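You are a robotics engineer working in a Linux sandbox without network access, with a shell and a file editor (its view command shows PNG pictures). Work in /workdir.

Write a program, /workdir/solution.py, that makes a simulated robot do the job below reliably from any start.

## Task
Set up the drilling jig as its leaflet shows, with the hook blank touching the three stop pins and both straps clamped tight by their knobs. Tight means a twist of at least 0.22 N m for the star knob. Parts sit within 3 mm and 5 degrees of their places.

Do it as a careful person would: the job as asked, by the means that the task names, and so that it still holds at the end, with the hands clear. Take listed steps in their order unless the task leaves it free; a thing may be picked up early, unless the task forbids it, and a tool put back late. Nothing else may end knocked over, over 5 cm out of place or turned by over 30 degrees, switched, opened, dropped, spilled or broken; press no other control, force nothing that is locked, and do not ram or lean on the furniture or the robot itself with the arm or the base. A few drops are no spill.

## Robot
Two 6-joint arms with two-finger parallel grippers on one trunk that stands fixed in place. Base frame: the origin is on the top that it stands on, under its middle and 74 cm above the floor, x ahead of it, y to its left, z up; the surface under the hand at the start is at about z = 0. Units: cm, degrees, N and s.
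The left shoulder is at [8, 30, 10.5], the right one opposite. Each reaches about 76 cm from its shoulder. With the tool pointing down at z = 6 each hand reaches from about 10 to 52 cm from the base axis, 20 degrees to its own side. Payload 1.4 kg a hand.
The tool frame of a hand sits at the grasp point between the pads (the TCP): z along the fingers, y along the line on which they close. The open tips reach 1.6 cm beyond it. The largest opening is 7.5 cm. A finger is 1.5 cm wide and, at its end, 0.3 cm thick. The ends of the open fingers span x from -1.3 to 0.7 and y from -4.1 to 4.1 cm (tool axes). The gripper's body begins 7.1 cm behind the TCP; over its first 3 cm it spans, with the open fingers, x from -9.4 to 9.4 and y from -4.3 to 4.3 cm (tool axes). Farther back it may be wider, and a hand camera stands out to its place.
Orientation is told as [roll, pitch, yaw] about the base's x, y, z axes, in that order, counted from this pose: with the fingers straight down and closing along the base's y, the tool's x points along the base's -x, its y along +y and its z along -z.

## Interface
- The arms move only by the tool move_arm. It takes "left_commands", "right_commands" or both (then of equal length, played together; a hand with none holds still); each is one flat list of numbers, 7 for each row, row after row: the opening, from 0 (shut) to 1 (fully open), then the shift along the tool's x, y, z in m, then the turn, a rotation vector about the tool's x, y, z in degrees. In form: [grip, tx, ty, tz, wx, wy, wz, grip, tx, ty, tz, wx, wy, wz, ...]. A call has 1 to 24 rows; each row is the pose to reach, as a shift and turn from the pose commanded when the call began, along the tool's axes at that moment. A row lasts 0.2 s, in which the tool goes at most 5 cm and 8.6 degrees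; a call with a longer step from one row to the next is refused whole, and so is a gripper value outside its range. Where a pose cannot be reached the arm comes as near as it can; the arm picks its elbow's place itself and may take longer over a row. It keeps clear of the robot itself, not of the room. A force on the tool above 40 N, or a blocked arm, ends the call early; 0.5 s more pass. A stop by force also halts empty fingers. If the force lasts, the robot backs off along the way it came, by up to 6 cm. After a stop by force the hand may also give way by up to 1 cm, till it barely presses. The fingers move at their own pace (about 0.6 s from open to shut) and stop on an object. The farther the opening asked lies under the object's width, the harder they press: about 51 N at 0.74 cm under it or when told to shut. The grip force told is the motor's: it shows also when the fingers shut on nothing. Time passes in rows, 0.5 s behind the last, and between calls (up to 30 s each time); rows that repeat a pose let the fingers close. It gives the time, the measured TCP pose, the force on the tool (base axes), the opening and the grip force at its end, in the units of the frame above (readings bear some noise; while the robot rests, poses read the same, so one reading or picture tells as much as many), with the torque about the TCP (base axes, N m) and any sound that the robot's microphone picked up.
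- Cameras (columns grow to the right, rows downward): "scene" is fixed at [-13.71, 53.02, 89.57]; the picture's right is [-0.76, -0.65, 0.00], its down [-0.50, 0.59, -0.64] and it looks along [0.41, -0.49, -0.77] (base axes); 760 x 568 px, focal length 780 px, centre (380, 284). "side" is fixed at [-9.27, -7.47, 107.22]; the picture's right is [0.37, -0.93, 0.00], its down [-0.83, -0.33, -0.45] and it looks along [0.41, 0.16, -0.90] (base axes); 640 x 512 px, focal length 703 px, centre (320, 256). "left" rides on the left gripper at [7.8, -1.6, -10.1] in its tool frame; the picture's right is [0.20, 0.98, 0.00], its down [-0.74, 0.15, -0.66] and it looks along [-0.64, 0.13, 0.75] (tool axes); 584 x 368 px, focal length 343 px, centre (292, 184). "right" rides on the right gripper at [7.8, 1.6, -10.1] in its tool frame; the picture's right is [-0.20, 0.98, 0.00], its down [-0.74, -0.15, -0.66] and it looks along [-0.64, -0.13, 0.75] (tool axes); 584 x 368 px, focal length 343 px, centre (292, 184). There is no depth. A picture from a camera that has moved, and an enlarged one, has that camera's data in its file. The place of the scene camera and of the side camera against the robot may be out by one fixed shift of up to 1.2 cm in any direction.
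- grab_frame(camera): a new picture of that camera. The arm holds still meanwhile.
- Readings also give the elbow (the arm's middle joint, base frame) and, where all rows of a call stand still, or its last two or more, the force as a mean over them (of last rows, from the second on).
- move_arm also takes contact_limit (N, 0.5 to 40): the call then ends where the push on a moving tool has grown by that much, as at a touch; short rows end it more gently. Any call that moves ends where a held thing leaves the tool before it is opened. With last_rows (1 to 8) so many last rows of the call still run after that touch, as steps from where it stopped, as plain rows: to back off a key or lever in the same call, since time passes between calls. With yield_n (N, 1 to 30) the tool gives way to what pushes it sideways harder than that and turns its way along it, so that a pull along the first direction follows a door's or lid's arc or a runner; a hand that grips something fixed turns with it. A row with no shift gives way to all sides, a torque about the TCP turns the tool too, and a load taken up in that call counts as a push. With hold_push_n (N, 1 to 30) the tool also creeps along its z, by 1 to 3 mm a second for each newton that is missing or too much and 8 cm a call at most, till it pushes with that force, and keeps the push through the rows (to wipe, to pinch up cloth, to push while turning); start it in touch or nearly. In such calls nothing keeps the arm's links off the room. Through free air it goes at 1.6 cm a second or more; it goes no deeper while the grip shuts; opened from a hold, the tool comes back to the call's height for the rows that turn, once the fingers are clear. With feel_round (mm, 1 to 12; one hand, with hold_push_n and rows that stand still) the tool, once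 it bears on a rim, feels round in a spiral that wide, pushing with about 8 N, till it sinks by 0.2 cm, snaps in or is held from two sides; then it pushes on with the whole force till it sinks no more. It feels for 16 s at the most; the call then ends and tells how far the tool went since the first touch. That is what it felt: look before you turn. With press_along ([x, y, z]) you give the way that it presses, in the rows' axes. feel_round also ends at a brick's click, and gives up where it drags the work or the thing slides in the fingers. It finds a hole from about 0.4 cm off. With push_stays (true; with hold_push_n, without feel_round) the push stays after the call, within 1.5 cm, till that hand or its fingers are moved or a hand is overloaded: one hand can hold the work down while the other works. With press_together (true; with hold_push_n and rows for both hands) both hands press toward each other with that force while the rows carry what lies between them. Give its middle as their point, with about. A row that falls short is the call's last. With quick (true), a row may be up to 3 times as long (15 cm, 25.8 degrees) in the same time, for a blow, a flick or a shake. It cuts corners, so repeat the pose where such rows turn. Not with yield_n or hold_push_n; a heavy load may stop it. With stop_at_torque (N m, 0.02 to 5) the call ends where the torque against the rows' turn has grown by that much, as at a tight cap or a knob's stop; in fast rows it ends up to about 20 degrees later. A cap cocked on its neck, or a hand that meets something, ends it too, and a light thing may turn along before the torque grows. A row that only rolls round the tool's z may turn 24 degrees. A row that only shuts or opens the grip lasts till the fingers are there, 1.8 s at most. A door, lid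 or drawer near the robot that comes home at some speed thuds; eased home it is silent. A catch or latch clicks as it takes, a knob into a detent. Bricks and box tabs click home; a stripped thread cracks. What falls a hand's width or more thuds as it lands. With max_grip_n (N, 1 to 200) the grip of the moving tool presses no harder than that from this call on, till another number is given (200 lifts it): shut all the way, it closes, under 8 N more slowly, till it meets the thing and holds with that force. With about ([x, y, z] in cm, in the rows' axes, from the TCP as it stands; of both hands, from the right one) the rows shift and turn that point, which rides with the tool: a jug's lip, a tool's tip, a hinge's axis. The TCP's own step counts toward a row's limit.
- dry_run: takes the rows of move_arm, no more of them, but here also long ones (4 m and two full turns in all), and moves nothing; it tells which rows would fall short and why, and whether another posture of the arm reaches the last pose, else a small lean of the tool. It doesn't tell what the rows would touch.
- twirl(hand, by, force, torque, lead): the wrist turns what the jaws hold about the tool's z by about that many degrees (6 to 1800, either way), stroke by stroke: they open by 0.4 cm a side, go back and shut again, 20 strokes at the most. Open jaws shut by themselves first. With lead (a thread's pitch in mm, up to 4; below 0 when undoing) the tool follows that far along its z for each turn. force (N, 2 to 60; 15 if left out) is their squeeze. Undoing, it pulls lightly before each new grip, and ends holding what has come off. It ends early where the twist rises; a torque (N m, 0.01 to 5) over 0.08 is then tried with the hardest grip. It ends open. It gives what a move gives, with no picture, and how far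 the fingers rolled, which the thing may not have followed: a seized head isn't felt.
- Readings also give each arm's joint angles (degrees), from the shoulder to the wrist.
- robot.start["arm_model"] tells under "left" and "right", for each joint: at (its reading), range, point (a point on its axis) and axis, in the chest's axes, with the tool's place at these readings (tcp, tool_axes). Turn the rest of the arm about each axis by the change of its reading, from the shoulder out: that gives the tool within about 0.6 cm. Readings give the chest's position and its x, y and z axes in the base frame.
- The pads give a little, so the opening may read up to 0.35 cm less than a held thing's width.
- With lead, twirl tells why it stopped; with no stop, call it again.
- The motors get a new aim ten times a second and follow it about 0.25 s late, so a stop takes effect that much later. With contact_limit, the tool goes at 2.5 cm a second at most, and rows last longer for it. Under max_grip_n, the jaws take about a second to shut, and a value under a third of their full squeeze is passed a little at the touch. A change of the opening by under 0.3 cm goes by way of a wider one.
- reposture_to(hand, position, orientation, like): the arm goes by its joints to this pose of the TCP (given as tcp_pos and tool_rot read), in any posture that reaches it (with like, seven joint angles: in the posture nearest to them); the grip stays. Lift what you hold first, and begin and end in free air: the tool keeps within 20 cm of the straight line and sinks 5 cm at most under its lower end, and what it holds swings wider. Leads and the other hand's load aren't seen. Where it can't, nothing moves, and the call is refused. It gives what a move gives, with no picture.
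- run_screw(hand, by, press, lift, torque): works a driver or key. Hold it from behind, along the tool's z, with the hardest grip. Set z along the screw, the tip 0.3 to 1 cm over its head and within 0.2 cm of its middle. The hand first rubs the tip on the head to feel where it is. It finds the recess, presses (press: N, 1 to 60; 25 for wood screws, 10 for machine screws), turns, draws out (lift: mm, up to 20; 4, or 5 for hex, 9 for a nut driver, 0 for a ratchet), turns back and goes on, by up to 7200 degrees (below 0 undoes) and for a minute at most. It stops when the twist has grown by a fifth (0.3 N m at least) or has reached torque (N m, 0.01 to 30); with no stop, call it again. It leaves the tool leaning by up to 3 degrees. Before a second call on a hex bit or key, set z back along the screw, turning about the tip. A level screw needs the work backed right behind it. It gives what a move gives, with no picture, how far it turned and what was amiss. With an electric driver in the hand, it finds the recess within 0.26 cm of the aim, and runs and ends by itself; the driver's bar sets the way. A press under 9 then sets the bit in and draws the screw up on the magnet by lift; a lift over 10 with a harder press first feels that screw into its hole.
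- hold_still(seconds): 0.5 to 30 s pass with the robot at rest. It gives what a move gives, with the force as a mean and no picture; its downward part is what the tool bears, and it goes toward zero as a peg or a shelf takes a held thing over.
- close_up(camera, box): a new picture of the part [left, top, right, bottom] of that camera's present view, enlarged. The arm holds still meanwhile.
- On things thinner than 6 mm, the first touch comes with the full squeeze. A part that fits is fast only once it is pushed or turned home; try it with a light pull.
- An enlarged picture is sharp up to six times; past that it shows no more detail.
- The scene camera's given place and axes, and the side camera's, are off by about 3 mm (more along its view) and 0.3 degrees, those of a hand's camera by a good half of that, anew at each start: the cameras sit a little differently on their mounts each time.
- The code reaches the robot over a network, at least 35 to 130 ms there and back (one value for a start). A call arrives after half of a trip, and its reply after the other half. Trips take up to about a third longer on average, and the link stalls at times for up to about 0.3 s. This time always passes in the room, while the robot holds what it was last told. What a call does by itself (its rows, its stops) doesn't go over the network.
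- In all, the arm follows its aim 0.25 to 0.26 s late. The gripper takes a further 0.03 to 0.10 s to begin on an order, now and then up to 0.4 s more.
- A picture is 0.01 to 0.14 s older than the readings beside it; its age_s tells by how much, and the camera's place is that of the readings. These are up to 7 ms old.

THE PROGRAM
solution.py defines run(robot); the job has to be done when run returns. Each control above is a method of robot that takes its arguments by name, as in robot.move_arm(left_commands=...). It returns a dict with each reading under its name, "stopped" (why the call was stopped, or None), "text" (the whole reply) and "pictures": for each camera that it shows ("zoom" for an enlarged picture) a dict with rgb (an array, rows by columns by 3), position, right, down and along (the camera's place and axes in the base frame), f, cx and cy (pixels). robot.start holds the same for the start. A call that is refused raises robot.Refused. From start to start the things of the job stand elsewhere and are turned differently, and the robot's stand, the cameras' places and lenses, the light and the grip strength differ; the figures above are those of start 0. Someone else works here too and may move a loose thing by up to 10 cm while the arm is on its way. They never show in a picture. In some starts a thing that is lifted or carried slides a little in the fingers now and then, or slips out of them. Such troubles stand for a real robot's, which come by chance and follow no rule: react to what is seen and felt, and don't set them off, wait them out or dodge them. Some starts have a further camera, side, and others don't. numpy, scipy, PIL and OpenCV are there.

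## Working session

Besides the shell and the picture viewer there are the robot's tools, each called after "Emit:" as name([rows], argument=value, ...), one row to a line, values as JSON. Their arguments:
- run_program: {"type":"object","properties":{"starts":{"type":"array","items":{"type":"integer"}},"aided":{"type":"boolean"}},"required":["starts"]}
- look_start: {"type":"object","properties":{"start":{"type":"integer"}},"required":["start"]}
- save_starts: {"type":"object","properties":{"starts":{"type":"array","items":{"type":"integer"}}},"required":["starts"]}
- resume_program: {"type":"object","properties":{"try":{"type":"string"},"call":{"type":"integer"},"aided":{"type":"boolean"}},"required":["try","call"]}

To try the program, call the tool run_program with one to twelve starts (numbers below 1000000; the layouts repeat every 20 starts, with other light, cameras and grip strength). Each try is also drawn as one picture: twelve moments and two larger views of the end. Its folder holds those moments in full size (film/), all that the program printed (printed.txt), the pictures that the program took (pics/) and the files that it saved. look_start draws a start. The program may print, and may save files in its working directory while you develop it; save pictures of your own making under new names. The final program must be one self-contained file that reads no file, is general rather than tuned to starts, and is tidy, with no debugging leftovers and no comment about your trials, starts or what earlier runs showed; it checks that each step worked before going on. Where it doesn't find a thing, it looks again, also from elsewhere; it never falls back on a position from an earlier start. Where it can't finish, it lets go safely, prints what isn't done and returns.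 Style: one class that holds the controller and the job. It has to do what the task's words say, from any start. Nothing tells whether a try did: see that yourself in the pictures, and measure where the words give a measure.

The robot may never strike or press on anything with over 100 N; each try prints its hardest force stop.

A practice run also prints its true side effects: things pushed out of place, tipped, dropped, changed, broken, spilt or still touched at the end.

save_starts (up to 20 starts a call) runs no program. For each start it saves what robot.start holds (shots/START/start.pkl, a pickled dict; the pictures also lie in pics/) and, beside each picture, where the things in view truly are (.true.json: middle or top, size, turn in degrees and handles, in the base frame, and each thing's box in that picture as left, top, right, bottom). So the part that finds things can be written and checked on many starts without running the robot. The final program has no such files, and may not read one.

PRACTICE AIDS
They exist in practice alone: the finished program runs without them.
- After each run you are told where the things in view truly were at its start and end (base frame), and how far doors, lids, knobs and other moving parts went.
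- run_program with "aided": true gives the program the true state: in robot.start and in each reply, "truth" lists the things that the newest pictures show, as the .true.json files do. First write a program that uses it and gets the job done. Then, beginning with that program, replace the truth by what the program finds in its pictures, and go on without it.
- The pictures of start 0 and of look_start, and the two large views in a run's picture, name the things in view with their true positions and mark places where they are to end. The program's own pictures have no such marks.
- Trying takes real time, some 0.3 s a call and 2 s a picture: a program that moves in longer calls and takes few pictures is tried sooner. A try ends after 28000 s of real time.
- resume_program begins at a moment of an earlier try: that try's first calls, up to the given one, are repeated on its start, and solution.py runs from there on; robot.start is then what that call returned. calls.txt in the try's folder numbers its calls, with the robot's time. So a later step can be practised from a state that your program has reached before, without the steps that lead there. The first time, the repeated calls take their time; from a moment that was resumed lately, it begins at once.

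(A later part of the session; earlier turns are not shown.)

Emit:
run_program(starts=[112,213,314,415,516,617,718,819,922,1025,1126,1238], aided=true)

```text
start 112: the program ran to its end; ended at 1157 s after 481 calls; force stops 0; side effects: none; picture: runs/026_start112/film.png
truly, at the start (base frame, cm): stop pin middle [21.0, 22.5, 3.5], turned -90.0 degrees; stop pin middle [21.0, 28.0, 3.5], turned -90.0 degrees; stop pin middle [21.0, 33.5, 3.5], turned -90.0 degrees; hook blank middle [29.5, 30.5, 2.2], turned -87.0 degrees; drilling template middle [39.5, 30.5, 2.5], turned -90.0 degrees; small drill bush middle [41.6, -21.0, 2.2], turned -105.0 degrees; large drill bush middle [18.6, -40.8, 1.1], turned 10.0 degrees; heel block middle [52.1, -29.6, 2.5], turned 44.0 degrees; clamp strap middle [26.8, -19.5, 2.7], turned 0.0 degrees; heel block middle [35.7, -38.2, 2.5], turned -81.0 degrees; clamp strap middle [33.6, -19.5, 2.7], turned 0.0 degrees; star knob middle [23.5, -31.5, 3.3], turned -90.0 degrees; star knob middle [32.5, -31.5, 3.3], turned -90.0 degrees; drilling jig project board middle [42.0, 4.0, 1.4], turned -90.0 degrees; jig plate middle [29.7, 4.0, 4.4], turned -90.0 degrees; drilling jig leaflet middle [58.2, 4.0, 14.5], turned -90.0 degrees
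truly, at the end (base frame, cm): stop pin middle [24.8, 13.5, 3.9], turned -105.0 degrees; stop pin middle [21.5, 8.0, 3.9], turned -135.0 degrees; stop pin middle [21.5, 0.0, 3.9], turned -165.0 degrees; hook blank middle [24.8, 4.0, 3.7], turned -90.0 degrees; drilling template middle [23.2, 4.0, 5.0], turned -90.0 degrees; small drill bush middle [24.4, 6.3, 5.7], turned -16.0 degrees; large drill bush middle [24.4, 1.8, 5.7], turned 38.0 degrees; heel block middle [35.4, 10.8, 4.1], turned 90.0 degrees; clamp strap middle [29.9, -2.8, 5.8], turned -90.0 degrees; heel block middle [35.5, -2.9, 4.1], turned -90.0 degrees; clamp strap middle [30.0, 10.7, 5.8], turned -90.0 degrees; star knob middle [29.9, 10.8, 7.6], turned 0.0 degrees; star knob middle [29.9, -2.8, 7.6], turned 21.0 degrees
481|143|1156s >> The jig is set up.

start 213: the program ran to its end; ended at 995 s after 472 calls; force stops 0; side effects: none; picture: runs/026_start213/film.png
truly, at the start (base frame, cm): stop pin middle [26.0, 22.5, 3.5], turned -90.0 degrees; stop pin middle [26.0, 28.0, 3.5], turned -90.0 degrees; stop pin middle [26.0, 33.5, 3.5], turned -90.0 degrees; hook blank middle [34.5, 30.5, 2.2], turned -87.0 degrees; drilling template middle [44.5, 30.5, 2.5], turned -90.0 degrees; small drill bush middle [45.1, -38.5, 2.2], turned -174.0 degrees; large drill bush middle [27.6, -23.0, 2.2], turned -179.0 degrees; heel block middle [48.1, -14.3, 2.5], turned 87.0 degrees; clamp strap middle [31.8, -19.5, 2.7], turned 0.0 degrees; heel block middle [56.3, -26.3, 2.5], turned 79.0 degrees; clamp strap middle [38.6, -19.5, 2.7], turned 0.0 degrees; star knob middle [28.5, -31.5, 3.3], turned -90.0 degrees; star knob middle [37.5, -31.5, 3.3], turned -90.0 degrees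; jig plate middle [34.7, 4.0, 4.4], turned -90.0 degrees; drilling jig project board middle [47.0, 4.0, 1.4], turned -90.0 degrees; drilling jig leaflet middle [63.2, 4.0, 14.5], turned -90.0 degrees
truly, at the end (base frame, cm): stop pin middle [26.5, 8.0, 3.9], turned -102.0 degrees; stop pin middle [26.5, 0.0, 3.9], turned -135.0 degrees; stop pin middle [29.7, 13.5, 3.9], turned -137.0 degrees; hook blank middle [29.7, 4.0, 3.7], turned -90.0 degrees; drilling template middle [28.1, 3.9, 5.0], turned -90.0 degrees; small drill bush middle [29.3, 6.2, 5.7], turned -113.0 degrees; large drill bush middle [29.3, 1.7, 5.7], turned -110.0 degrees; heel block middle [40.5, -2.8, 4.1], turned 90.0 degrees; clamp strap middle [34.9, -2.7, 5.8], turned -90.0 degrees; heel block middle [40.5, 10.8, 4.1], turned 90.0 degrees; clamp strap middle [34.9, 10.8, 5.8], turned -90.0 degrees; star knob middle [34.9, 10.8, 7.6], turned 65.0 degrees; star knob middle [34.9, -2.8, 7.6], turned 4.0 degrees
472|129|995s >> The jig is set up.

start 314: the program ran to its end; ended at 955 s after 442 calls; force stops 0; side effects: none; picture: runs/026_start314/film.png
truly, at the start (base frame, cm): stop pin middle [26.0, 32.5, 3.5], turned -90.0 degrees; stop pin middle [26.0, 38.0, 3.5], turned -90.0 degrees; stop pin middle [26.0, 43.5, 3.5], turned -90.0 degrees; hook blank middle [34.5, 40.5, 2.2], turned -87.0 degrees; drilling template middle [44.5, 40.5, 2.5], turned -90.0 degrees; small drill bush middle [45.4, -8.3, 2.2], turned -179.0 degrees; large drill bush middle [41.6, -26.3, 2.2], turned -145.0 degrees; heel block middle [31.4, -31.0, 2.1], turned 147.0 degrees; clamp strap middle [31.8, -9.5, 2.7], turned 0.0 degrees; heel block middle [56.0, -21.5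, 2.5], turned -40.0 degrees; clamp strap middle [38.6, -9.5, 2.7], turned 0.0 degrees; star knob middle [28.5, -21.5, 3.3], turned -90.0 degrees; star knob middle [37.5, -21.5, 3.3], turned -90.0 degrees; jig plate middle [34.7, 14.0, 4.4], turned -90.0 degrees; drilling jig project board middle [47.0, 14.0, 1.4], turned -90.0 degrees; drilling jig leaflet middle [63.2, 14.0, 14.5], turned -90.0 degrees
truly, at the end (base frame, cm): stop pin middle [29.8, 23.6, 3.9], turned -122.0 degrees; stop pin middle [26.5, 18.0, 3.9], turned -148.0 degrees; stop pin middle [26.5, 10.0, 3.9], turned -165.0 degrees; hook blank middle [29.7, 14.1, 3.7], turned 90.0 degrees; drilling template middle [28.1, 13.9, 5.0], turned -90.0 degrees; small drill bush middle [29.3, 16.2, 5.7], turned -147.0 degrees; large drill bush middle [29.4, 11.7, 5.7], turned -100.0 degrees; heel block middle [40.5, 20.8, 4.1], turned -90.0 degrees; clamp strap middle [34.9, 7.3, 5.8], turned 90.0 degrees; heel block middle [40.5, 7.2, 4.1], turned -90.0 degrees; clamp strap middle [34.8, 20.8, 5.8], turned 91.0 degrees; star knob middle [34.9, 20.8, 7.6], turned 84.0 degrees; star knob middle [34.9, 7.2, 7.6], turned 56.0 degrees; jig plate middle [34.7, 14.0, 4.4], turned -90.0 degrees
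442|125|955s >> The jig is set up.

start 415: the program ran to its end; ended at 997 s after 471 calls; force stops 0; side effects: none; picture: runs/026_start415/film.png
truly, at the start (base frame, cm): stop pin middle [26.0, 22.5, 3.5], turned -90.0 degrees; stop pin middle [26.0, 28.0, 3.5], turned -90.0 degrees; stop pin middle [26.0, 33.5, 3.5], turned -90.0 degrees; hook blank middle [34.5, 30.5, 2.2], turned -87.0 degrees; drilling template middle [44.5, 30.5, 2.5], turned -90.0 degrees; small drill bush middle [32.0, -38.6, 2.2], turned 131.0 degrees; large drill bush middle [16.4, -17.6, 1.0], turned 149.0 degrees; heel block middle [48.2, -12.4, 2.5], turned 94.0 degrees; clamp strap middle [31.8, -19.5, 2.7], turned 0.0 degrees; heel block middle [45.4, -31.8, 2.5], turned 21.0 degrees; clamp strap middle [38.6, -19.5, 2.7], turned 0.0 degrees; star knob middle [28.5, -31.5, 3.3], turned -90.0 degrees; star knob middle [37.5, -31.5, 3.3], turned -90.0 degrees; jig plate middle [34.7, 4.0, 4.4], turned -90.0 degrees; drilling jig project board middle [47.0, 4.0, 1.4], turned -90.0 degrees; drilling jig leaflet middle [63.2, 4.0, 14.5], turned -90.0 degrees
truly, at the end (base frame, cm): stop pin middle [29.7, 13.6, 3.9], turned -104.0 degrees; stop pin middle [26.5, 8.0, 3.9], turned -135.0 degrees; stop pin middle [26.5, 0.0, 3.9], turned -149.0 degrees; hook blank middle [29.7, 4.0, 3.7], turned -90.0 degrees; drilling template middle [28.2, 4.0, 5.0], turned -90.0 degrees; small drill bush middle [29.4, 6.3, 5.7], turned -152.0 degrees; large drill bush middle [29.3, 1.8, 5.7], turned 171.0 degrees; heel block middle [40.5, -2.8, 4.1], turned 90.0 degrees; clamp strap middle [34.9, -2.9, 5.8], turned -90.0 degrees; heel block middle [40.5, 10.8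, 4.1], turned -90.0 degrees; clamp strap middle [34.9, 10.9, 5.8], turned 90.0 degrees; star knob middle [34.9, 10.8, 7.6], turned 68.0 degrees; star knob middle [34.9, -2.8, 7.6], turned 19.0 degrees
471|115|997s >> The jig is set up.

start 516: the program ran to its end; ended at 1011 s after 459 calls; force stops 0; side effects: none; picture: runs/026_start516/film.png
truly, at the start (base frame, cm): stop pin middle [26.0, 22.5, 3.5], turned -90.0 degrees; stop pin middle [26.0, 28.0, 3.5], turned -90.0 degrees; stop pin middle [26.0, 33.5, 3.5], turned -90.0 degrees; hook blank middle [34.5, 30.5, 2.2], turned -87.0 degrees; drilling template middle [44.5, 30.5, 2.5], turned -90.0 degrees; small drill bush middle [51.2, -4.5, 2.2], turned 160.0 degrees; large drill bush middle [49.4, -14.3, 2.2], turned -67.0 degrees; heel block middle [45.2, -36.0, 2.5], turned 100.0 degrees; clamp strap middle [31.8, -19.5, 2.7], turned 0.0 degrees; heel block middle [55.4, -26.1, 2.5], turned -57.0 degrees; clamp strap middle [38.6, -19.5, 2.7], turned 0.0 degrees; star knob middle [28.5, -31.5, 3.3], turned -90.0 degrees; star knob middle [37.5, -31.5, 3.3], turned -90.0 degrees; jig plate middle [34.7, 4.0, 4.4], turned -90.0 degrees; drilling jig project board middle [47.0, 4.0, 1.4], turned -90.0 degrees; drilling jig leaflet middle [63.2, 4.0, 14.5], turned -90.0 degrees
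truly, at the end (base frame, cm): stop pin middle [26.5, 8.0, 3.9], turned -121.0 degrees; stop pin middle [29.8, 13.6, 3.9], turned -122.0 degrees; stop pin middle [26.5, 0.0, 3.9], turned -165.0 degrees; hook blank middle [29.8, 4.1, 3.7], turned 90.0 degrees; drilling template middle [28.2, 4.0, 5.0], turned -89.0 degrees; small drill bush middle [29.4, 6.3, 5.7], turned 147.0 degrees; large drill bush middle [29.4, 1.8, 5.7], turned -68.0 degrees; heel block middle [40.5, -2.8, 4.1], turned 90.0 degrees; clamp strap middle [35.0, -2.9, 5.8], turned -91.0 degrees; heel block middle [40.5, 10.8, 4.1], turned 90.0 degrees; clamp strap middle [34.8, 10.7, 5.8], turned -90.0 degrees; star knob middle [34.9, 10.8, 7.6], turned 62.0 degrees; star knob middle [34.9, -2.8, 7.6], turned 23.0 degrees
459|125|1010s >> The jig is set up.

start 617: the program ran to its end; ended at 942 s after 435 calls; force stops 0; side effects: none; picture: runs/026_start617/film.png
truly, at the start (base frame, cm): stop pin middle [26.0, 32.5, 3.5], turned -90.0 degrees; stop pin middle [26.0, 38.0, 3.5], turned -90.0 degrees; stop pin middle [26.0, 43.5, 3.5], turned -90.0 degrees; hook blank middle [34.5, 40.5, 2.2], turned -87.0 degrees; drilling template middle [44.5, 40.5, 2.5], turned -90.0 degrees; small drill bush middle [23.3, -19.6, 2.2], turned 65.0 degrees; large drill bush middle [17.4, -10.4, 1.0], turned -56.0 degrees; heel block middle [48.0, -6.0, 2.5], turned -94.0 degrees; clamp strap middle [31.8, -9.5, 2.7], turned 0.0 degrees; heel block middle [48.1, -23.9, 2.5], turned 74.0 degrees; clamp strap middle [38.6, -9.5, 2.7], turned 0.0 degrees; star knob middle [28.5, -21.5, 3.3], turned -90.0 degrees; star knob middle [37.5, -21.5, 3.3], turned -90.0 degrees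; jig plate middle [34.7, 14.0, 4.4], turned -90.0 degrees; drilling jig project board middle [47.0, 14.0, 1.4], turned -90.0 degrees; drilling jig leaflet middle [63.2, 14.0, 14.5], turned -90.0 degrees
truly, at the end (base frame, cm): stop pin middle [26.5, 10.0, 3.9], turned -150.0 degrees; stop pin middle [29.7, 23.5, 3.9], turned -135.0 degrees; stop pin middle [26.5, 18.0, 3.9], turned -165.0 degrees; hook blank middle [29.7, 14.0, 3.7], turned 90.0 degrees; drilling template middle [28.2, 14.1, 5.0], turned -90.0 degrees; small drill bush middle [29.3, 16.3, 5.7], turned -9.0 degrees; large drill bush middle [29.4, 11.8, 5.7], turned -7.0 degrees; heel block middle [40.5, 20.8, 4.1], turned 90.0 degrees; clamp strap middle [34.8, 7.3, 5.8], turned 90.0 degrees; heel block middle [40.5, 7.2, 4.1], turned 90.0 degrees; clamp strap middle [34.8, 20.9, 5.8], turned 91.0 degrees; star knob middle [34.9, 20.8, 7.6], turned 140.0 degrees; star knob middle [34.9, 7.2, 7.6], turned 114.0 degrees; jig plate middle [34.7, 14.0, 4.4], turned -90.0 degrees
435|118|942s >> The jig is set up.

start 718: the program ran to its end; ended at 898 s after 413 calls; force stops 0; side effects: none; picture: runs/026_start718/film.png
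truly, at the start (base frame, cm): stop pin middle [26.0, 12.5, 3.5], turned -90.0 degrees; stop pin middle [26.0, 18.0, 3.5], turned -90.0 degrees; stop pin middle [26.0, 23.5, 3.5], turned -90.0 degrees; hook blank middle [31.5, 27.7, 2.2], turned -94.0 degrees; drilling template middle [44.5, 20.5, 2.5], turned -90.0 degrees; small drill bush middle [27.4, -46.3, 2.2], turned 40.0 degrees; large drill bush middle [18.6, -5.2, 1.0], turned 60.0 degrees; heel block middle [16.7, -24.0, 1.3], turned -24.0 degrees; clamp strap middle [31.8, -29.5, 2.7], turned 0.0 degrees; heel block middle [47.9, -40.3, 2.5], turned 117.0 degrees; clamp strap middle [38.6, -29.5, 2.7], turned 0.0 degrees; star knob middle [28.5, -41.5, 3.3], turned -90.0 degrees; star knob middle [37.5, -41.5, 3.3], turned -90.0 degrees; jig plate middle [34.7, -6.0, 4.4], turned -90.0 degrees; drilling jig project board middle [47.0, -6.0, 1.4], turned -90.0 degrees; drilling jig leaflet middle [63.2, -6.0, 14.5], turned -90.0 degrees
truly, at the end (base frame, cm): stop pin middle [26.5, -10.0, 3.9], turned -121.0 degrees; stop pin middle [29.7, 3.5, 3.9], turned -105.0 degrees; stop pin middle [26.5, -2.0, 3.9], turned -136.0 degrees; hook blank middle [29.7, -6.0, 3.7], turned 90.0 degrees; drilling template middle [28.2, -6.0, 5.0], turned -90.0 degrees; small drill bush middle [29.4, -3.7, 5.7], turned 128.0 degrees; large drill bush middle [29.4, -8.2, 5.7], turned 90.0 degrees; heel block middle [40.5, 0.8, 4.1], turned -90.0 degrees; clamp strap middle [34.9, -12.9, 5.8], turned 90.0 degrees; heel block middle [40.5, -12.8, 4.1], turned 90.0 degrees; clamp strap middle [34.8, 0.7, 5.8], turned 90.0 degrees; star knob middle [34.9, 0.8, 7.6], turned 50.0 degrees; star knob middle [34.9, -12.8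, 7.6], turned -7.0 degrees
413|108|898s >> The jig is set up.

start 819: the program ran to its end; ended at 981 s after 446 calls; force stops 0; side effects: none; picture: runs/026_start819/film.png
truly, at the start (base frame, cm): stop pin middle [26.0, 22.5, 3.5], turned -90.0 degrees; stop pin middle [26.0, 28.0, 3.5], turned -90.0 degrees; stop pin middle [26.0, 33.5, 3.5], turned -90.0 degrees; hook blank middle [34.5, 30.5, 2.2], turned -87.0 degrees; drilling template middle [44.5, 30.5, 2.5], turned -90.0 degrees; small drill bush middle [22.1, -17.6, 2.2], turned -143.0 degrees; large drill bush middle [21.5, -33.0, 2.2], turned -83.0 degrees; heel block middle [49.1, -14.8, 2.5], turned -4.0 degrees; clamp strap middle [31.8, -19.5, 2.7], turned 0.0 degrees; heel block middle [48.9, -30.7, 2.5], turned 162.0 degrees; clamp strap middle [38.6, -19.5, 2.7], turned 0.0 degrees; star knob middle [28.5, -31.5, 3.3], turned -90.0 degrees; star knob middle [37.5, -31.5, 3.3], turned -90.0 degrees; jig plate middle [34.7, 4.0, 4.4], turned -90.0 degrees; drilling jig project board middle [47.0, 4.0, 1.4], turned -90.0 degrees; drilling jig leaflet middle [63.2, 4.0, 14.5], turned -90.0 degrees
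truly, at the end (base frame, cm): stop pin middle [26.4, 8.0, 3.9], turned -101.0 degrees; stop pin middle [26.5, 0.0, 3.9], turned -135.0 degrees; stop pin middle [29.7, 13.5, 3.9], turned -136.0 degrees; hook blank middle [29.8, 4.0, 3.7], turned 90.0 degrees; drilling template middle [28.1, 4.1, 5.0], turned -90.0 degrees; small drill bush middle [29.2, 6.3, 5.7], turned -145.0 degrees; large drill bush middle [29.3, 1.8, 5.7], turned 6.0 degrees; heel block middle [40.5, -2.8, 4.1], turned -90.0 degrees; clamp strap middle [34.8, -2.8, 5.8], turned -90.0 degrees; heel block middle [40.5, 10.8, 4.1], turned -90.0 degrees; clamp strap middle [34.9, 10.7, 5.8], turned -90.0 degrees; star knob middle [34.9, 10.8, 7.6], turned 61.0 degrees; star knob middle [34.9, -2.8, 7.6], turned 7.0 degrees
446|115|981s >> The jig is set up.

start 922: the program ran to its end; ended at 918 s after 430 calls; force stops 0; side effects: none; picture: runs/026_start922/film.png
truly, at the start (base frame, cm): stop pin middle [26.0, 27.5, 3.5], turned -90.0 degrees; stop pin middle [26.0, 33.0, 3.5], turned -90.0 degrees; stop pin middle [26.0, 38.5, 3.5], turned -90.0 degrees; hook blank middle [32.7, 35.6, 2.2], turned 102.0 degrees; drilling template middle [44.5, 35.5, 2.5], turned -90.0 degrees; small drill bush middle [19.9, -8.2, 1.0], turned -31.0 degrees; large drill bush middle [16.5, -3.0, 1.0], turned 41.0 degrees; heel block middle [48.6, -32.5, 2.5], turned 121.0 degrees; clamp strap middle [31.8, -14.5, 2.7], turned 0.0 degrees; heel block middle [46.5, -18.1, 2.5], turned -128.0 degrees; clamp strap middle [38.6, -14.5, 2.7], turned 0.0 degrees; star knob middle [28.5, -26.5, 3.3], turned -90.0 degrees; star knob middle [37.5, -26.5, 3.3], turned -90.0 degrees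; jig plate middle [34.7, 9.0, 4.4], turned -90.0 degrees; drilling jig project board middle [47.0, 9.0, 1.4], turned -90.0 degrees; drilling jig leaflet middle [63.2, 9.0, 14.5], turned -90.0 degrees
truly, at the end (base frame, cm): stop pin middle [26.5, 5.0, 3.9], turned -134.0 degrees; stop pin middle [26.5, 13.0, 3.9], turned -135.0 degrees; stop pin middle [29.8, 18.5, 3.9], turned -135.0 degrees; hook blank middle [29.7, 9.0, 3.7], turned -90.0 degrees; drilling template middle [28.1, 9.1, 5.0], turned -90.0 degrees; small drill bush middle [29.3, 11.3, 5.7], turned -52.0 degrees; large drill bush middle [29.3, 6.8, 5.7], turned 83.0 degrees; heel block middle [40.5, 2.2, 4.1], turned 90.0 degrees; clamp strap middle [34.8, 2.1, 5.8], turned -90.0 degrees; heel block middle [40.5, 15.8, 4.1], turned 90.0 degrees; clamp strap middle [34.9, 15.9, 5.8], turned 90.0 degrees; star knob middle [34.9, 15.8, 7.6], turned 72.0 degrees; star knob middle [34.9, 2.2, 7.6], turned 17.0 degrees; jig plate middle [34.7, 9.0, 4.4], turned -90.0 degrees
430|110|918s >> The jig is set up.

start 1025: the program ran to its end; ended at 974 s after 451 calls; force stops 0; side effects: none; picture: runs/026_start1025/film.png
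truly, at the start (base frame, cm): stop pin middle [26.0, 22.5, 3.5], turned -90.0 degrees; stop pin middle [26.0, 28.0, 3.5], turned -90.0 degrees; stop pin middle [26.0, 33.5, 3.5], turned -90.0 degrees; hook blank middle [35.8, 31.7, 2.2], turned -83.0 degrees; drilling template middle [44.5, 30.5, 2.5], turned -90.0 degrees; small drill bush middle [21.1, 4.4, 2.2], turned -99.0 degrees; large drill bush middle [25.4, -18.4, 2.2], turned 14.0 degrees; heel block middle [46.1, -21.8, 2.5], turned 128.0 degrees; clamp strap middle [31.8, -19.5, 2.7], turned 0.0 degrees; heel block middle [27.0, -41.2, 2.1], turned -39.0 degrees; clamp strap middle [38.6, -19.5, 2.7], turned 0.0 degrees; star knob middle [28.5, -31.5, 3.3], turned -90.0 degrees; star knob middle [37.5, -31.5, 3.3], turned -90.0 degrees; jig plate middle [34.7, 4.0, 4.4], turned -90.0 degrees; drilling jig project board middle [47.0, 4.0, 1.4], turned -90.0 degrees; drilling jig leaflet middle [63.2, 4.0, 14.5], turned -90.0 degrees
truly, at the end (base frame, cm): stop pin middle [26.5, 8.0, 3.9], turned -103.0 degrees; stop pin middle [29.8, 13.5, 3.9], turned -120.0 degrees; stop pin middle [26.5, 0.0, 3.9], turned -163.0 degrees; hook blank middle [29.8, 4.0, 3.7], turned -90.0 degrees; drilling template middle [28.1, 4.1, 5.0], turned -90.0 degrees; small drill bush middle [29.3, 6.4, 5.7], turned -129.0 degrees; large drill bush middle [29.3, 1.8, 5.7], turned 14.0 degrees; heel block middle [40.5, -2.8, 4.1], turned 90.0 degrees; clamp strap middle [34.8, -2.9, 5.8], turned -90.0 degrees; heel block middle [40.5, 10.8, 4.1], turned 90.0 degrees; clamp strap middle [34.9, 10.8, 5.8], turned 90.0 degrees; star knob middle [34.9, 10.8, 7.6], turned 62.0 degrees; star knob middle [34.9, -2.8, 7.6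], turned 21.0 degrees
451|116|974s >> The jig is set up.

start 1126: the program ran to its end; ended at 895 s after 420 calls; force stops 0; side effects: none; picture: runs/026_start1126/film.png
truly, at the start (base frame, cm): stop pin middle [21.0, 17.5, 3.5], turned -90.0 degrees; stop pin middle [21.0, 23.0, 3.5], turned -90.0 degrees; stop pin middle [21.0, 28.5, 3.5], turned -90.0 degrees; hook blank middle [28.8, 33.6, 2.2], turned -68.0 degrees; drilling template middle [39.5, 25.5, 2.5], turned -90.0 degrees; small drill bush middle [45.9, -14.4, 2.2], turned 110.0 degrees; large drill bush middle [31.9, -46.4, 1.0], turned 104.0 degrees; heel block middle [43.0, -21.0, 2.5], turned -94.0 degrees; clamp strap middle [26.8, -24.5, 2.7], turned 0.0 degrees; heel block middle [46.7, -34.6, 2.5], turned 146.0 degrees; clamp strap middle [33.6, -24.5, 2.7], turned 0.0 degrees; star knob middle [23.5, -36.5, 3.3], turned -90.0 degrees; star knob middle [32.5, -36.5, 3.3], turned -90.0 degrees; drilling jig project board middle [42.0, -1.0, 1.4], turned -90.0 degrees; jig plate middle [29.7, -1.0, 4.4], turned -90.0 degrees; drilling jig leaflet middle [58.2, -1.0, 14.5], turned -90.0 degrees
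truly, at the end (base frame, cm): stop pin middle [24.7, 8.5, 3.9], turned -92.0 degrees; stop pin middle [21.5, -5.0, 3.9], turned -135.0 degrees; stop pin middle [21.5, 3.0, 3.9], turned -149.0 degrees; hook blank middle [24.8, -1.0, 3.7], turned -90.0 degrees; drilling template middle [23.2, -1.1, 5.0], turned -90.0 degrees; small drill bush middle [24.4, 1.1, 5.7], turned 80.0 degrees; large drill bush middle [24.4, -3.4, 5.7], turned -143.0 degrees; heel block middle [35.5, 5.8, 4.1], turned -90.0 degrees; clamp strap middle [29.9, -7.9, 5.8], turned -90.0 degrees; heel block middle [35.5, -7.8, 4.1], turned 90.0 degrees; clamp strap middle [29.8, 5.7, 5.8], turned -90.0 degrees; star knob middle [29.9, 5.8, 7.6], turned -5.0 degrees; star knob middle [29.9, -7.8, 7.6], turned 12.0 degrees; jig plate middle [29.7, -1.0, 4.4], turned -90.0 degrees
420|109|895s >> The jig is set up.

start 1238: the program ran to its end; ended at 465 s after 271 calls; force stops 0; side effects: none; picture: runs/026_start1238/film.png
truly, at the start (base frame, cm): stop pin middle [26.0, 12.5, 3.5], turned -90.0 degrees; stop pin middle [26.0, 18.0, 3.5], turned -90.0 degrees; stop pin middle [26.0, 23.5, 3.5], turned -90.0 degrees; hook blank middle [31.5, 27.7, 2.2], turned -94.0 degrees; drilling template middle [44.5, 20.5, 2.5], turned -90.0 degrees; small drill bush middle [27.4, -46.3, 2.2], turned 40.0 degrees; large drill bush middle [18.6, -5.2, 1.0], turned 60.0 degrees; heel block middle [16.7, -24.0, 1.3], turned -24.0 degrees; clamp strap middle [31.8, -29.5, 2.7], turned 0.0 degrees; heel block middle [47.9, -40.3, 2.5], turned 117.0 degrees; clamp strap middle [38.6, -29.5, 2.7], turned 0.0 degrees; star knob middle [28.5, -41.5, 3.3], turned -90.0 degrees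; star knob middle [37.5, -41.5, 3.3], turned -90.0 degrees; jig plate middle [34.7, -6.0, 4.4], turned -90.0 degrees; drilling jig project board middle [47.0, -6.0, 1.4], turned -90.0 degrees; drilling jig leaflet middle [63.2, -6.0, 14.5], turned -90.0 degrees
truly, at the end (base frame, cm): stop pin middle [29.7, 3.5, 3.9], turned -91.0 degrees; stop pin middle [26.5, -10.0, 3.9], turned -121.0 degrees; stop pin middle [26.5, -2.0, 3.9], turned -135.0 degrees; hook blank middle [29.7, -6.0, 3.8], turned 90.0 degrees; drilling template middle [28.2, -6.1, 5.0], turned -90.0 degrees; small drill bush middle [29.4, -3.8, 5.7], turned 129.0 degrees; large drill bush middle [29.3, -8.3, 5.7], turned 90.0 degrees; heel block middle [18.4, -23.2, 2.0], turned -27.0 degrees; clamp strap middle [31.8, -29.5, 2.7], turned 0.0 degrees; heel block middle [40.5, -12.8, 4.1], turned 90.0 degrees; clamp strap middle [38.6, -29.5, 2.7], turned 0.0 degrees; star knob middle [28.5, -41.5, 3.3], turned -90.0 degrees; star knob middle [37.5, -41.5, 3.3], turned -90.0 degrees
271|97|465s >> Not done: heel blocks on their pegs; straps over the studs; knobs tight.
```

```bash
cd /workdir; md5sum solution.py; cut -c1-230 runs/026_start1238/brief.txt | head -60
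```

```text
7976459a9edeec5940f5ad0ceb957946  solution.py
212|87|380s    ! {} ["right hand out of reach, approached as far as the arm can: row 2 (row 2: the arm would meet the robot's body; short by 0.4 cm and 1.0 degrees)"] 7.49 5.15
213|87|381s    ! {} ["right hand out of reach, approached as far as the arm can: row 1 (row 1: the arm would meet the robot's body; short by 0.3 cm and 0.0 degrees)"] 7.49 5.15
213|87|381s >> Trouble: something is in the way of the block.
214|87|382s    ! {} ["right hand out of reach, approached as far as the arm can: row 1 (row 1: the arm would meet the robot's body; short by 0.3 cm and 1.0 degrees)"] 7.49 5.15
237|94|410s    ! {} ["right hand out of reach, approached as far as the arm can: row 3 (row 3: the arm would meet the robot's body; short by 0.4 cm and 0.0 degrees)"] 7.49 5.1
238|94|411s    ! {} ["right hand out of reach, approached as far as the arm can: row 1 (row 1: the arm would meet the robot's body; short by 0.4 cm and 1.0 degrees)"] 7.49 5.1
238|94|411s >> Trouble: something is in the way of the block.
239|94|412s    ! {} ["right hand out of reach, approached as far as the arm can: row 1 (row 1: the arm would meet the robot's body; short by 0.4 cm and 1.0 degrees)"] 7.49 5.1
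241|95|414s >> Trouble: there is no clear way for the arm.
244|96|419s >> Trouble: there is no clear way for the arm.
247|97|423s >> Trouble: there is no clear way for the arm.
247|97|423s >> Trouble: there is no clear way for the arm.
247|97|423s >> Trouble: there is no clear way for the arm.
247|97|423s >> Trouble: there is no clear way for the arm.
247|97|423s >> Trouble: there is no clear way for the arm.
247|97|423s >> Trouble: there is no clear way for the arm.
247|97|423s >> Trouble: there is no clear way for the arm.
247|97|423s >> Cannot go on: the block will not go to its place.
247|97|423s >> Trouble: there is no clear way for the arm.
271|97|465s >> Not done: heel blocks on their pegs; straps over the studs; knobs tight.
pin:l7/2 pin:l0/1 pin:l0/2 bla:l7/0 gap[0.01 0.03 0.00] push gap[-0.04 -0.05 0.03] tem:l0/2 gap[-0.06 -0.04 0.01] sma:r0/1 lar:r0/1 blo:r0/1
```

```bash
cd /workdir && for s in 112 213 314 415 516 617 718 819 922 1025 1126; do echo "== $s"; grep -v "jig is set up" runs/026_start$s/brief.txt | cut -c1-150 | sed '$d' | head -8; tail -1 runs/026_start$s/brief.txt | sed 's/gap\[[^]]*\] *//g; s/screw:True/S/g' | cut -c1-230; done
```

```text
== 112
168|75|405s >> Trouble: the large bush is not where it was.
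pin:l0/1 pin:l0/1 pin:l0/1 bla:l0/0 tem:l0/1 sma:r0/1 lar:r0r0r-33r0/2 blo:r0/1 blo:r19/1 str:r0/1 str:r13/6 push kno:r0/3 S kno:r0l0/4 S S 
== 213
140|55|255s >> Trouble: the small bush is not where it was.
190|73|342s    look r UNSURE 0.30/348 c6 d [0.00 0.00 0.00 0.00 0.00 0.00] block 0.00/294 [0.00 0.00 0.00 0.00 0.00 0.00] 0.3s
190|73|342s >> Trouble: the block is not where it was.
294|102|528s    held knob 0.86 d [0.06 -0.01 -0.02 -0.04 2.59 -0.09] w 3.65 true[34.20 -3.42] y60 t2 z8.9 [34.18 -3.42 8.93]
pin:l0/2 pin:l0/3 pin:l0/1 bla:l0/0 push tem:l0/1 push push sma:r0r7/5 lar:r0/5 blo:r0r7/1 blo:r25/3 str:r0/1 str:r19/5 kno:r0/3 S kno:r0l0/5 S S 
== 314
111|50|213s    held template 0.87 d [-0.01 0.01 0.43 -0.02 -0.74 -0.30] w 5.7 true[28.93 14.55] y-90 t0 z7.2 [28.92 14.50 7.26]
227|83|430s    held strap 0.81 d [0.02 0.00 0.09 -0.17 -0.01 -0.08] w 2.15 true[35.43 7.55] y90 t1 z8.5 [35.38 7.51 8.64]
pin:l0/1 pin:l0/1 pin:l0/1 bla:l0/0 tem:l0/1 sma:r25/2 lar:r13/1 blo:r19/5 blo:r0l0/1 str:l7/1 str:l13/1 kno:r0l0/1 S kno:r0l0/1 S S 
== 415
78|35|137s    held blank 0.86 d [-0.01 0.00 0.27 0.03 -0.47 -0.16] w 5.4 true[29.71 3.63] y-90 t0 z6.8 [29.71 3.56 6.79]
pin:l0/1 pin:l0/1 pin:l0/1 bla:l0/0 push tem:l0/1 sma:r7/1 lar:r0/7 blo:r7/1 blo:r0l0/1 str:r0/1 str:r-10/2 kno:r0/1 S kno:r0l0/4 S S 
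== 516
77|33|141s    held blank 0.41 d [-0.00 0.02 -0.04 -0.03 0.14 0.01] w 5.46 true[35.17 30.34] y-87 t0 z2.1 [35.17 30.43 2.08]
119|45|225s >> Trouble: the small bush is not where it was.
142|57|273s >> Trouble: the small bush did not come between the fingers.
380|115|790s    held knob 0.87 d [0.02 0.01 0.07 0.09 1.43 0.04] w 3.64 true[35.57 10.74] y109 t4 z8.5 [35.61 10.74 8.64]
pin:l0/3 pin:l0/2 pin:l0/2 bla:l0/0 tem:l0/1 sma:r19r-33l13/1 lar:r7/1 blo:r7/1 blo:r13l0/1 str:r0/1 str:r19/1 kno:r0/1 S kno:r0l0/4 S S 
== 617
71|34|122s    held blank 0.49 d [-0.00 0.02 -0.02 -0.00 0.10 0.07] w 5.46 true[33.72 39.63] y-87 t0 z2.2 [33.82 39.73 2.13]
208|75|373s    held strap 0.73 d [-0.04 -0.00 -0.03 -0.14 -0.57 0.06] w 2.15 true[34.12 6.23] y89 t1 z8.8 [34.20 6.21 8.88]
271|92|496s    held knob 0.86 d [0.04 0.01 0.10 0.14 4.89 -0.03] w 3.67 true[34.32 6.33] y170 t0 z8.9 [34.34 6.22 8.82]
343|102|692s    held knob 0.93 d [0.05 -0.01 0.01 -0.07 3.02 -0.05] w 3.65 true[14.02 -4.17] y15 t2 z1.6 [14.06 -4.02 1.53]
361|107|734s    held knob 0.82 d [0.03 0.00 0.10 0.06 4.46 0.01] w 3.64 true[34.32 20.03] y-170 t1 z8.7 [34.33 19.99 8.72]
pin:l0/1 pin:l0/2 pin:l0/1 bla:l0/0 tem:l0/1 sma:l-10/1 lar:l0/2 blo:r13/1 blo:r7l0/1 str:l7/1 str:l13/3 kno:r0l0/2 S kno:r0l0/5 S S 
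== 718
236|81|424s    held knob 0.85 d [0.06 -0.01 -0.01 -0.12 2.81 -0.02] w 3.67 true[34.36 -12.49] y50 t2 z8.7 [34.41 -12.56 8.69]
330|97|663s    held knob 0.84 d [0.02 -0.00 0.07 0.01 4.01 -0.03] w 3.66 true[34.56 1.31] y100 t1 z7.5 [34.51 1.22 7.58]
pin:l7/2 pin:l0/2 pin:l0/2 bla:l7/0 push tem:l0/1 sma:r0/1 lar:r0/1 blo:r0/1 blo:r7/1 str:r0/1 str:r7/1 kno:r0/4 S kno:r0l0/11 S S 
== 819
65|29|111s >> Trouble: the blank is not where it was.
188|67|347s    held block 0.79 d [-0.03 0.00 0.29 -0.14 -1.63 0.10] w 5.07 true[14.03 -3.92] y179 t2 z1.1 [14.07 -3.93 1.27]
210|72|387s    held block 0.71 d [-0.01 -0.00 0.23 0.07 -1.27 -0.04] w 5.05 true[41.53 10.88] y-90 t1 z4.5 [41.56 10.91 4.55]
245|82|454s    held strap 0.83 d [0.11 -0.00 0.17 0.08 2.56 -0.01] w 2.12 true[35.53 10.58] y-90 t3 z8.5 [35.51 10.65 8.85]
273|89|523s    held knob 0.91 d [0.07 -0.01 -0.00 -0.14 3.21 -0.00] w 3.64 true[35.93 -3.12] y59 t1 z8.9 [35.92 -3.10 8.84]
pin:l0/1 pin:l0/1 pin:l0/1 bla:l0l0/0 push tem:l0/3 sma:r7/1 lar:r0/1 blo:r7/1 blo:r0l7/1 str:r7/1 str:r25/4 kno:r0/3 S kno:r0l0/1 S S 
== 922
72|30|125s    held blank 0.50 d [-0.01 0.02 -0.01 0.04 0.07 0.06] w 5.46 true[33.41 35.06] y102 t0 z2.1 [33.18 35.20 2.12]
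268|85|490s    held knob 0.88 d [0.04 -0.01 0.00 -0.12 1.95 0.03] w 3.67 true[35.71 1.46] y69 t2 z9.0 [35.82 1.48 8.99]
358|100|723s    held knob 0.92 d [0.02 0.01 0.10 0.18 1.96 -0.03] w 3.63 true[35.81 15.36] y120 t3 z8.8 [35.75 15.32 8.81]
pin:l0/2 pin:l0/2 pin:l0/2 bla:l0/0 tem:l0/1 sma:l0/2 lar:l0/5 blo:r7/2 blo:r0l0/1 str:r0/6 str:l25/1 kno:r0/2 S kno:r0l0/2 S S 
== 1025
274|89|508s    held knob 0.83 d [0.07 -0.01 -0.00 -0.15 3.22 -0.12] w 3.67 true[35.04 -3.43] y71 t2 z9.0 [35.05 -3.45 8.96]
369|105|751s    held knob 0.83 d [0.03 0.00 0.04 -0.07 3.22 0.03] w 3.63 true[34.84 10.37] y109 t2 z8.6 [34.88 10.38 8.56]
pin:l0/2 pin:l0/2 pin:l0/2 bla:l0/0 tem:l0/1 sma:l0/3 lar:r0/2 blo:r0/1 blo:r0l0/3 str:r0/4 str:r-10/5 push kno:r0/6 S kno:r0l0/6 S S 
== 1126
250|83|454s    held knob 0.85 d [0.08 -0.01 0.00 -0.03 3.57 -0.14] w 3.64 true[30.09 -7.00] y60 t1 z9.0 [30.21 -7.01 8.95]
pin:l0/3 pin:l0/1 pin:l0/2 bla:l0/0 tem:l0/1 sma:r0/6 lar:r0/2 blo:r0/3 blo:r13/2 str:r0/1 str:r13/2 push kno:r0/4 S kno:r0l0/5 S S 
```

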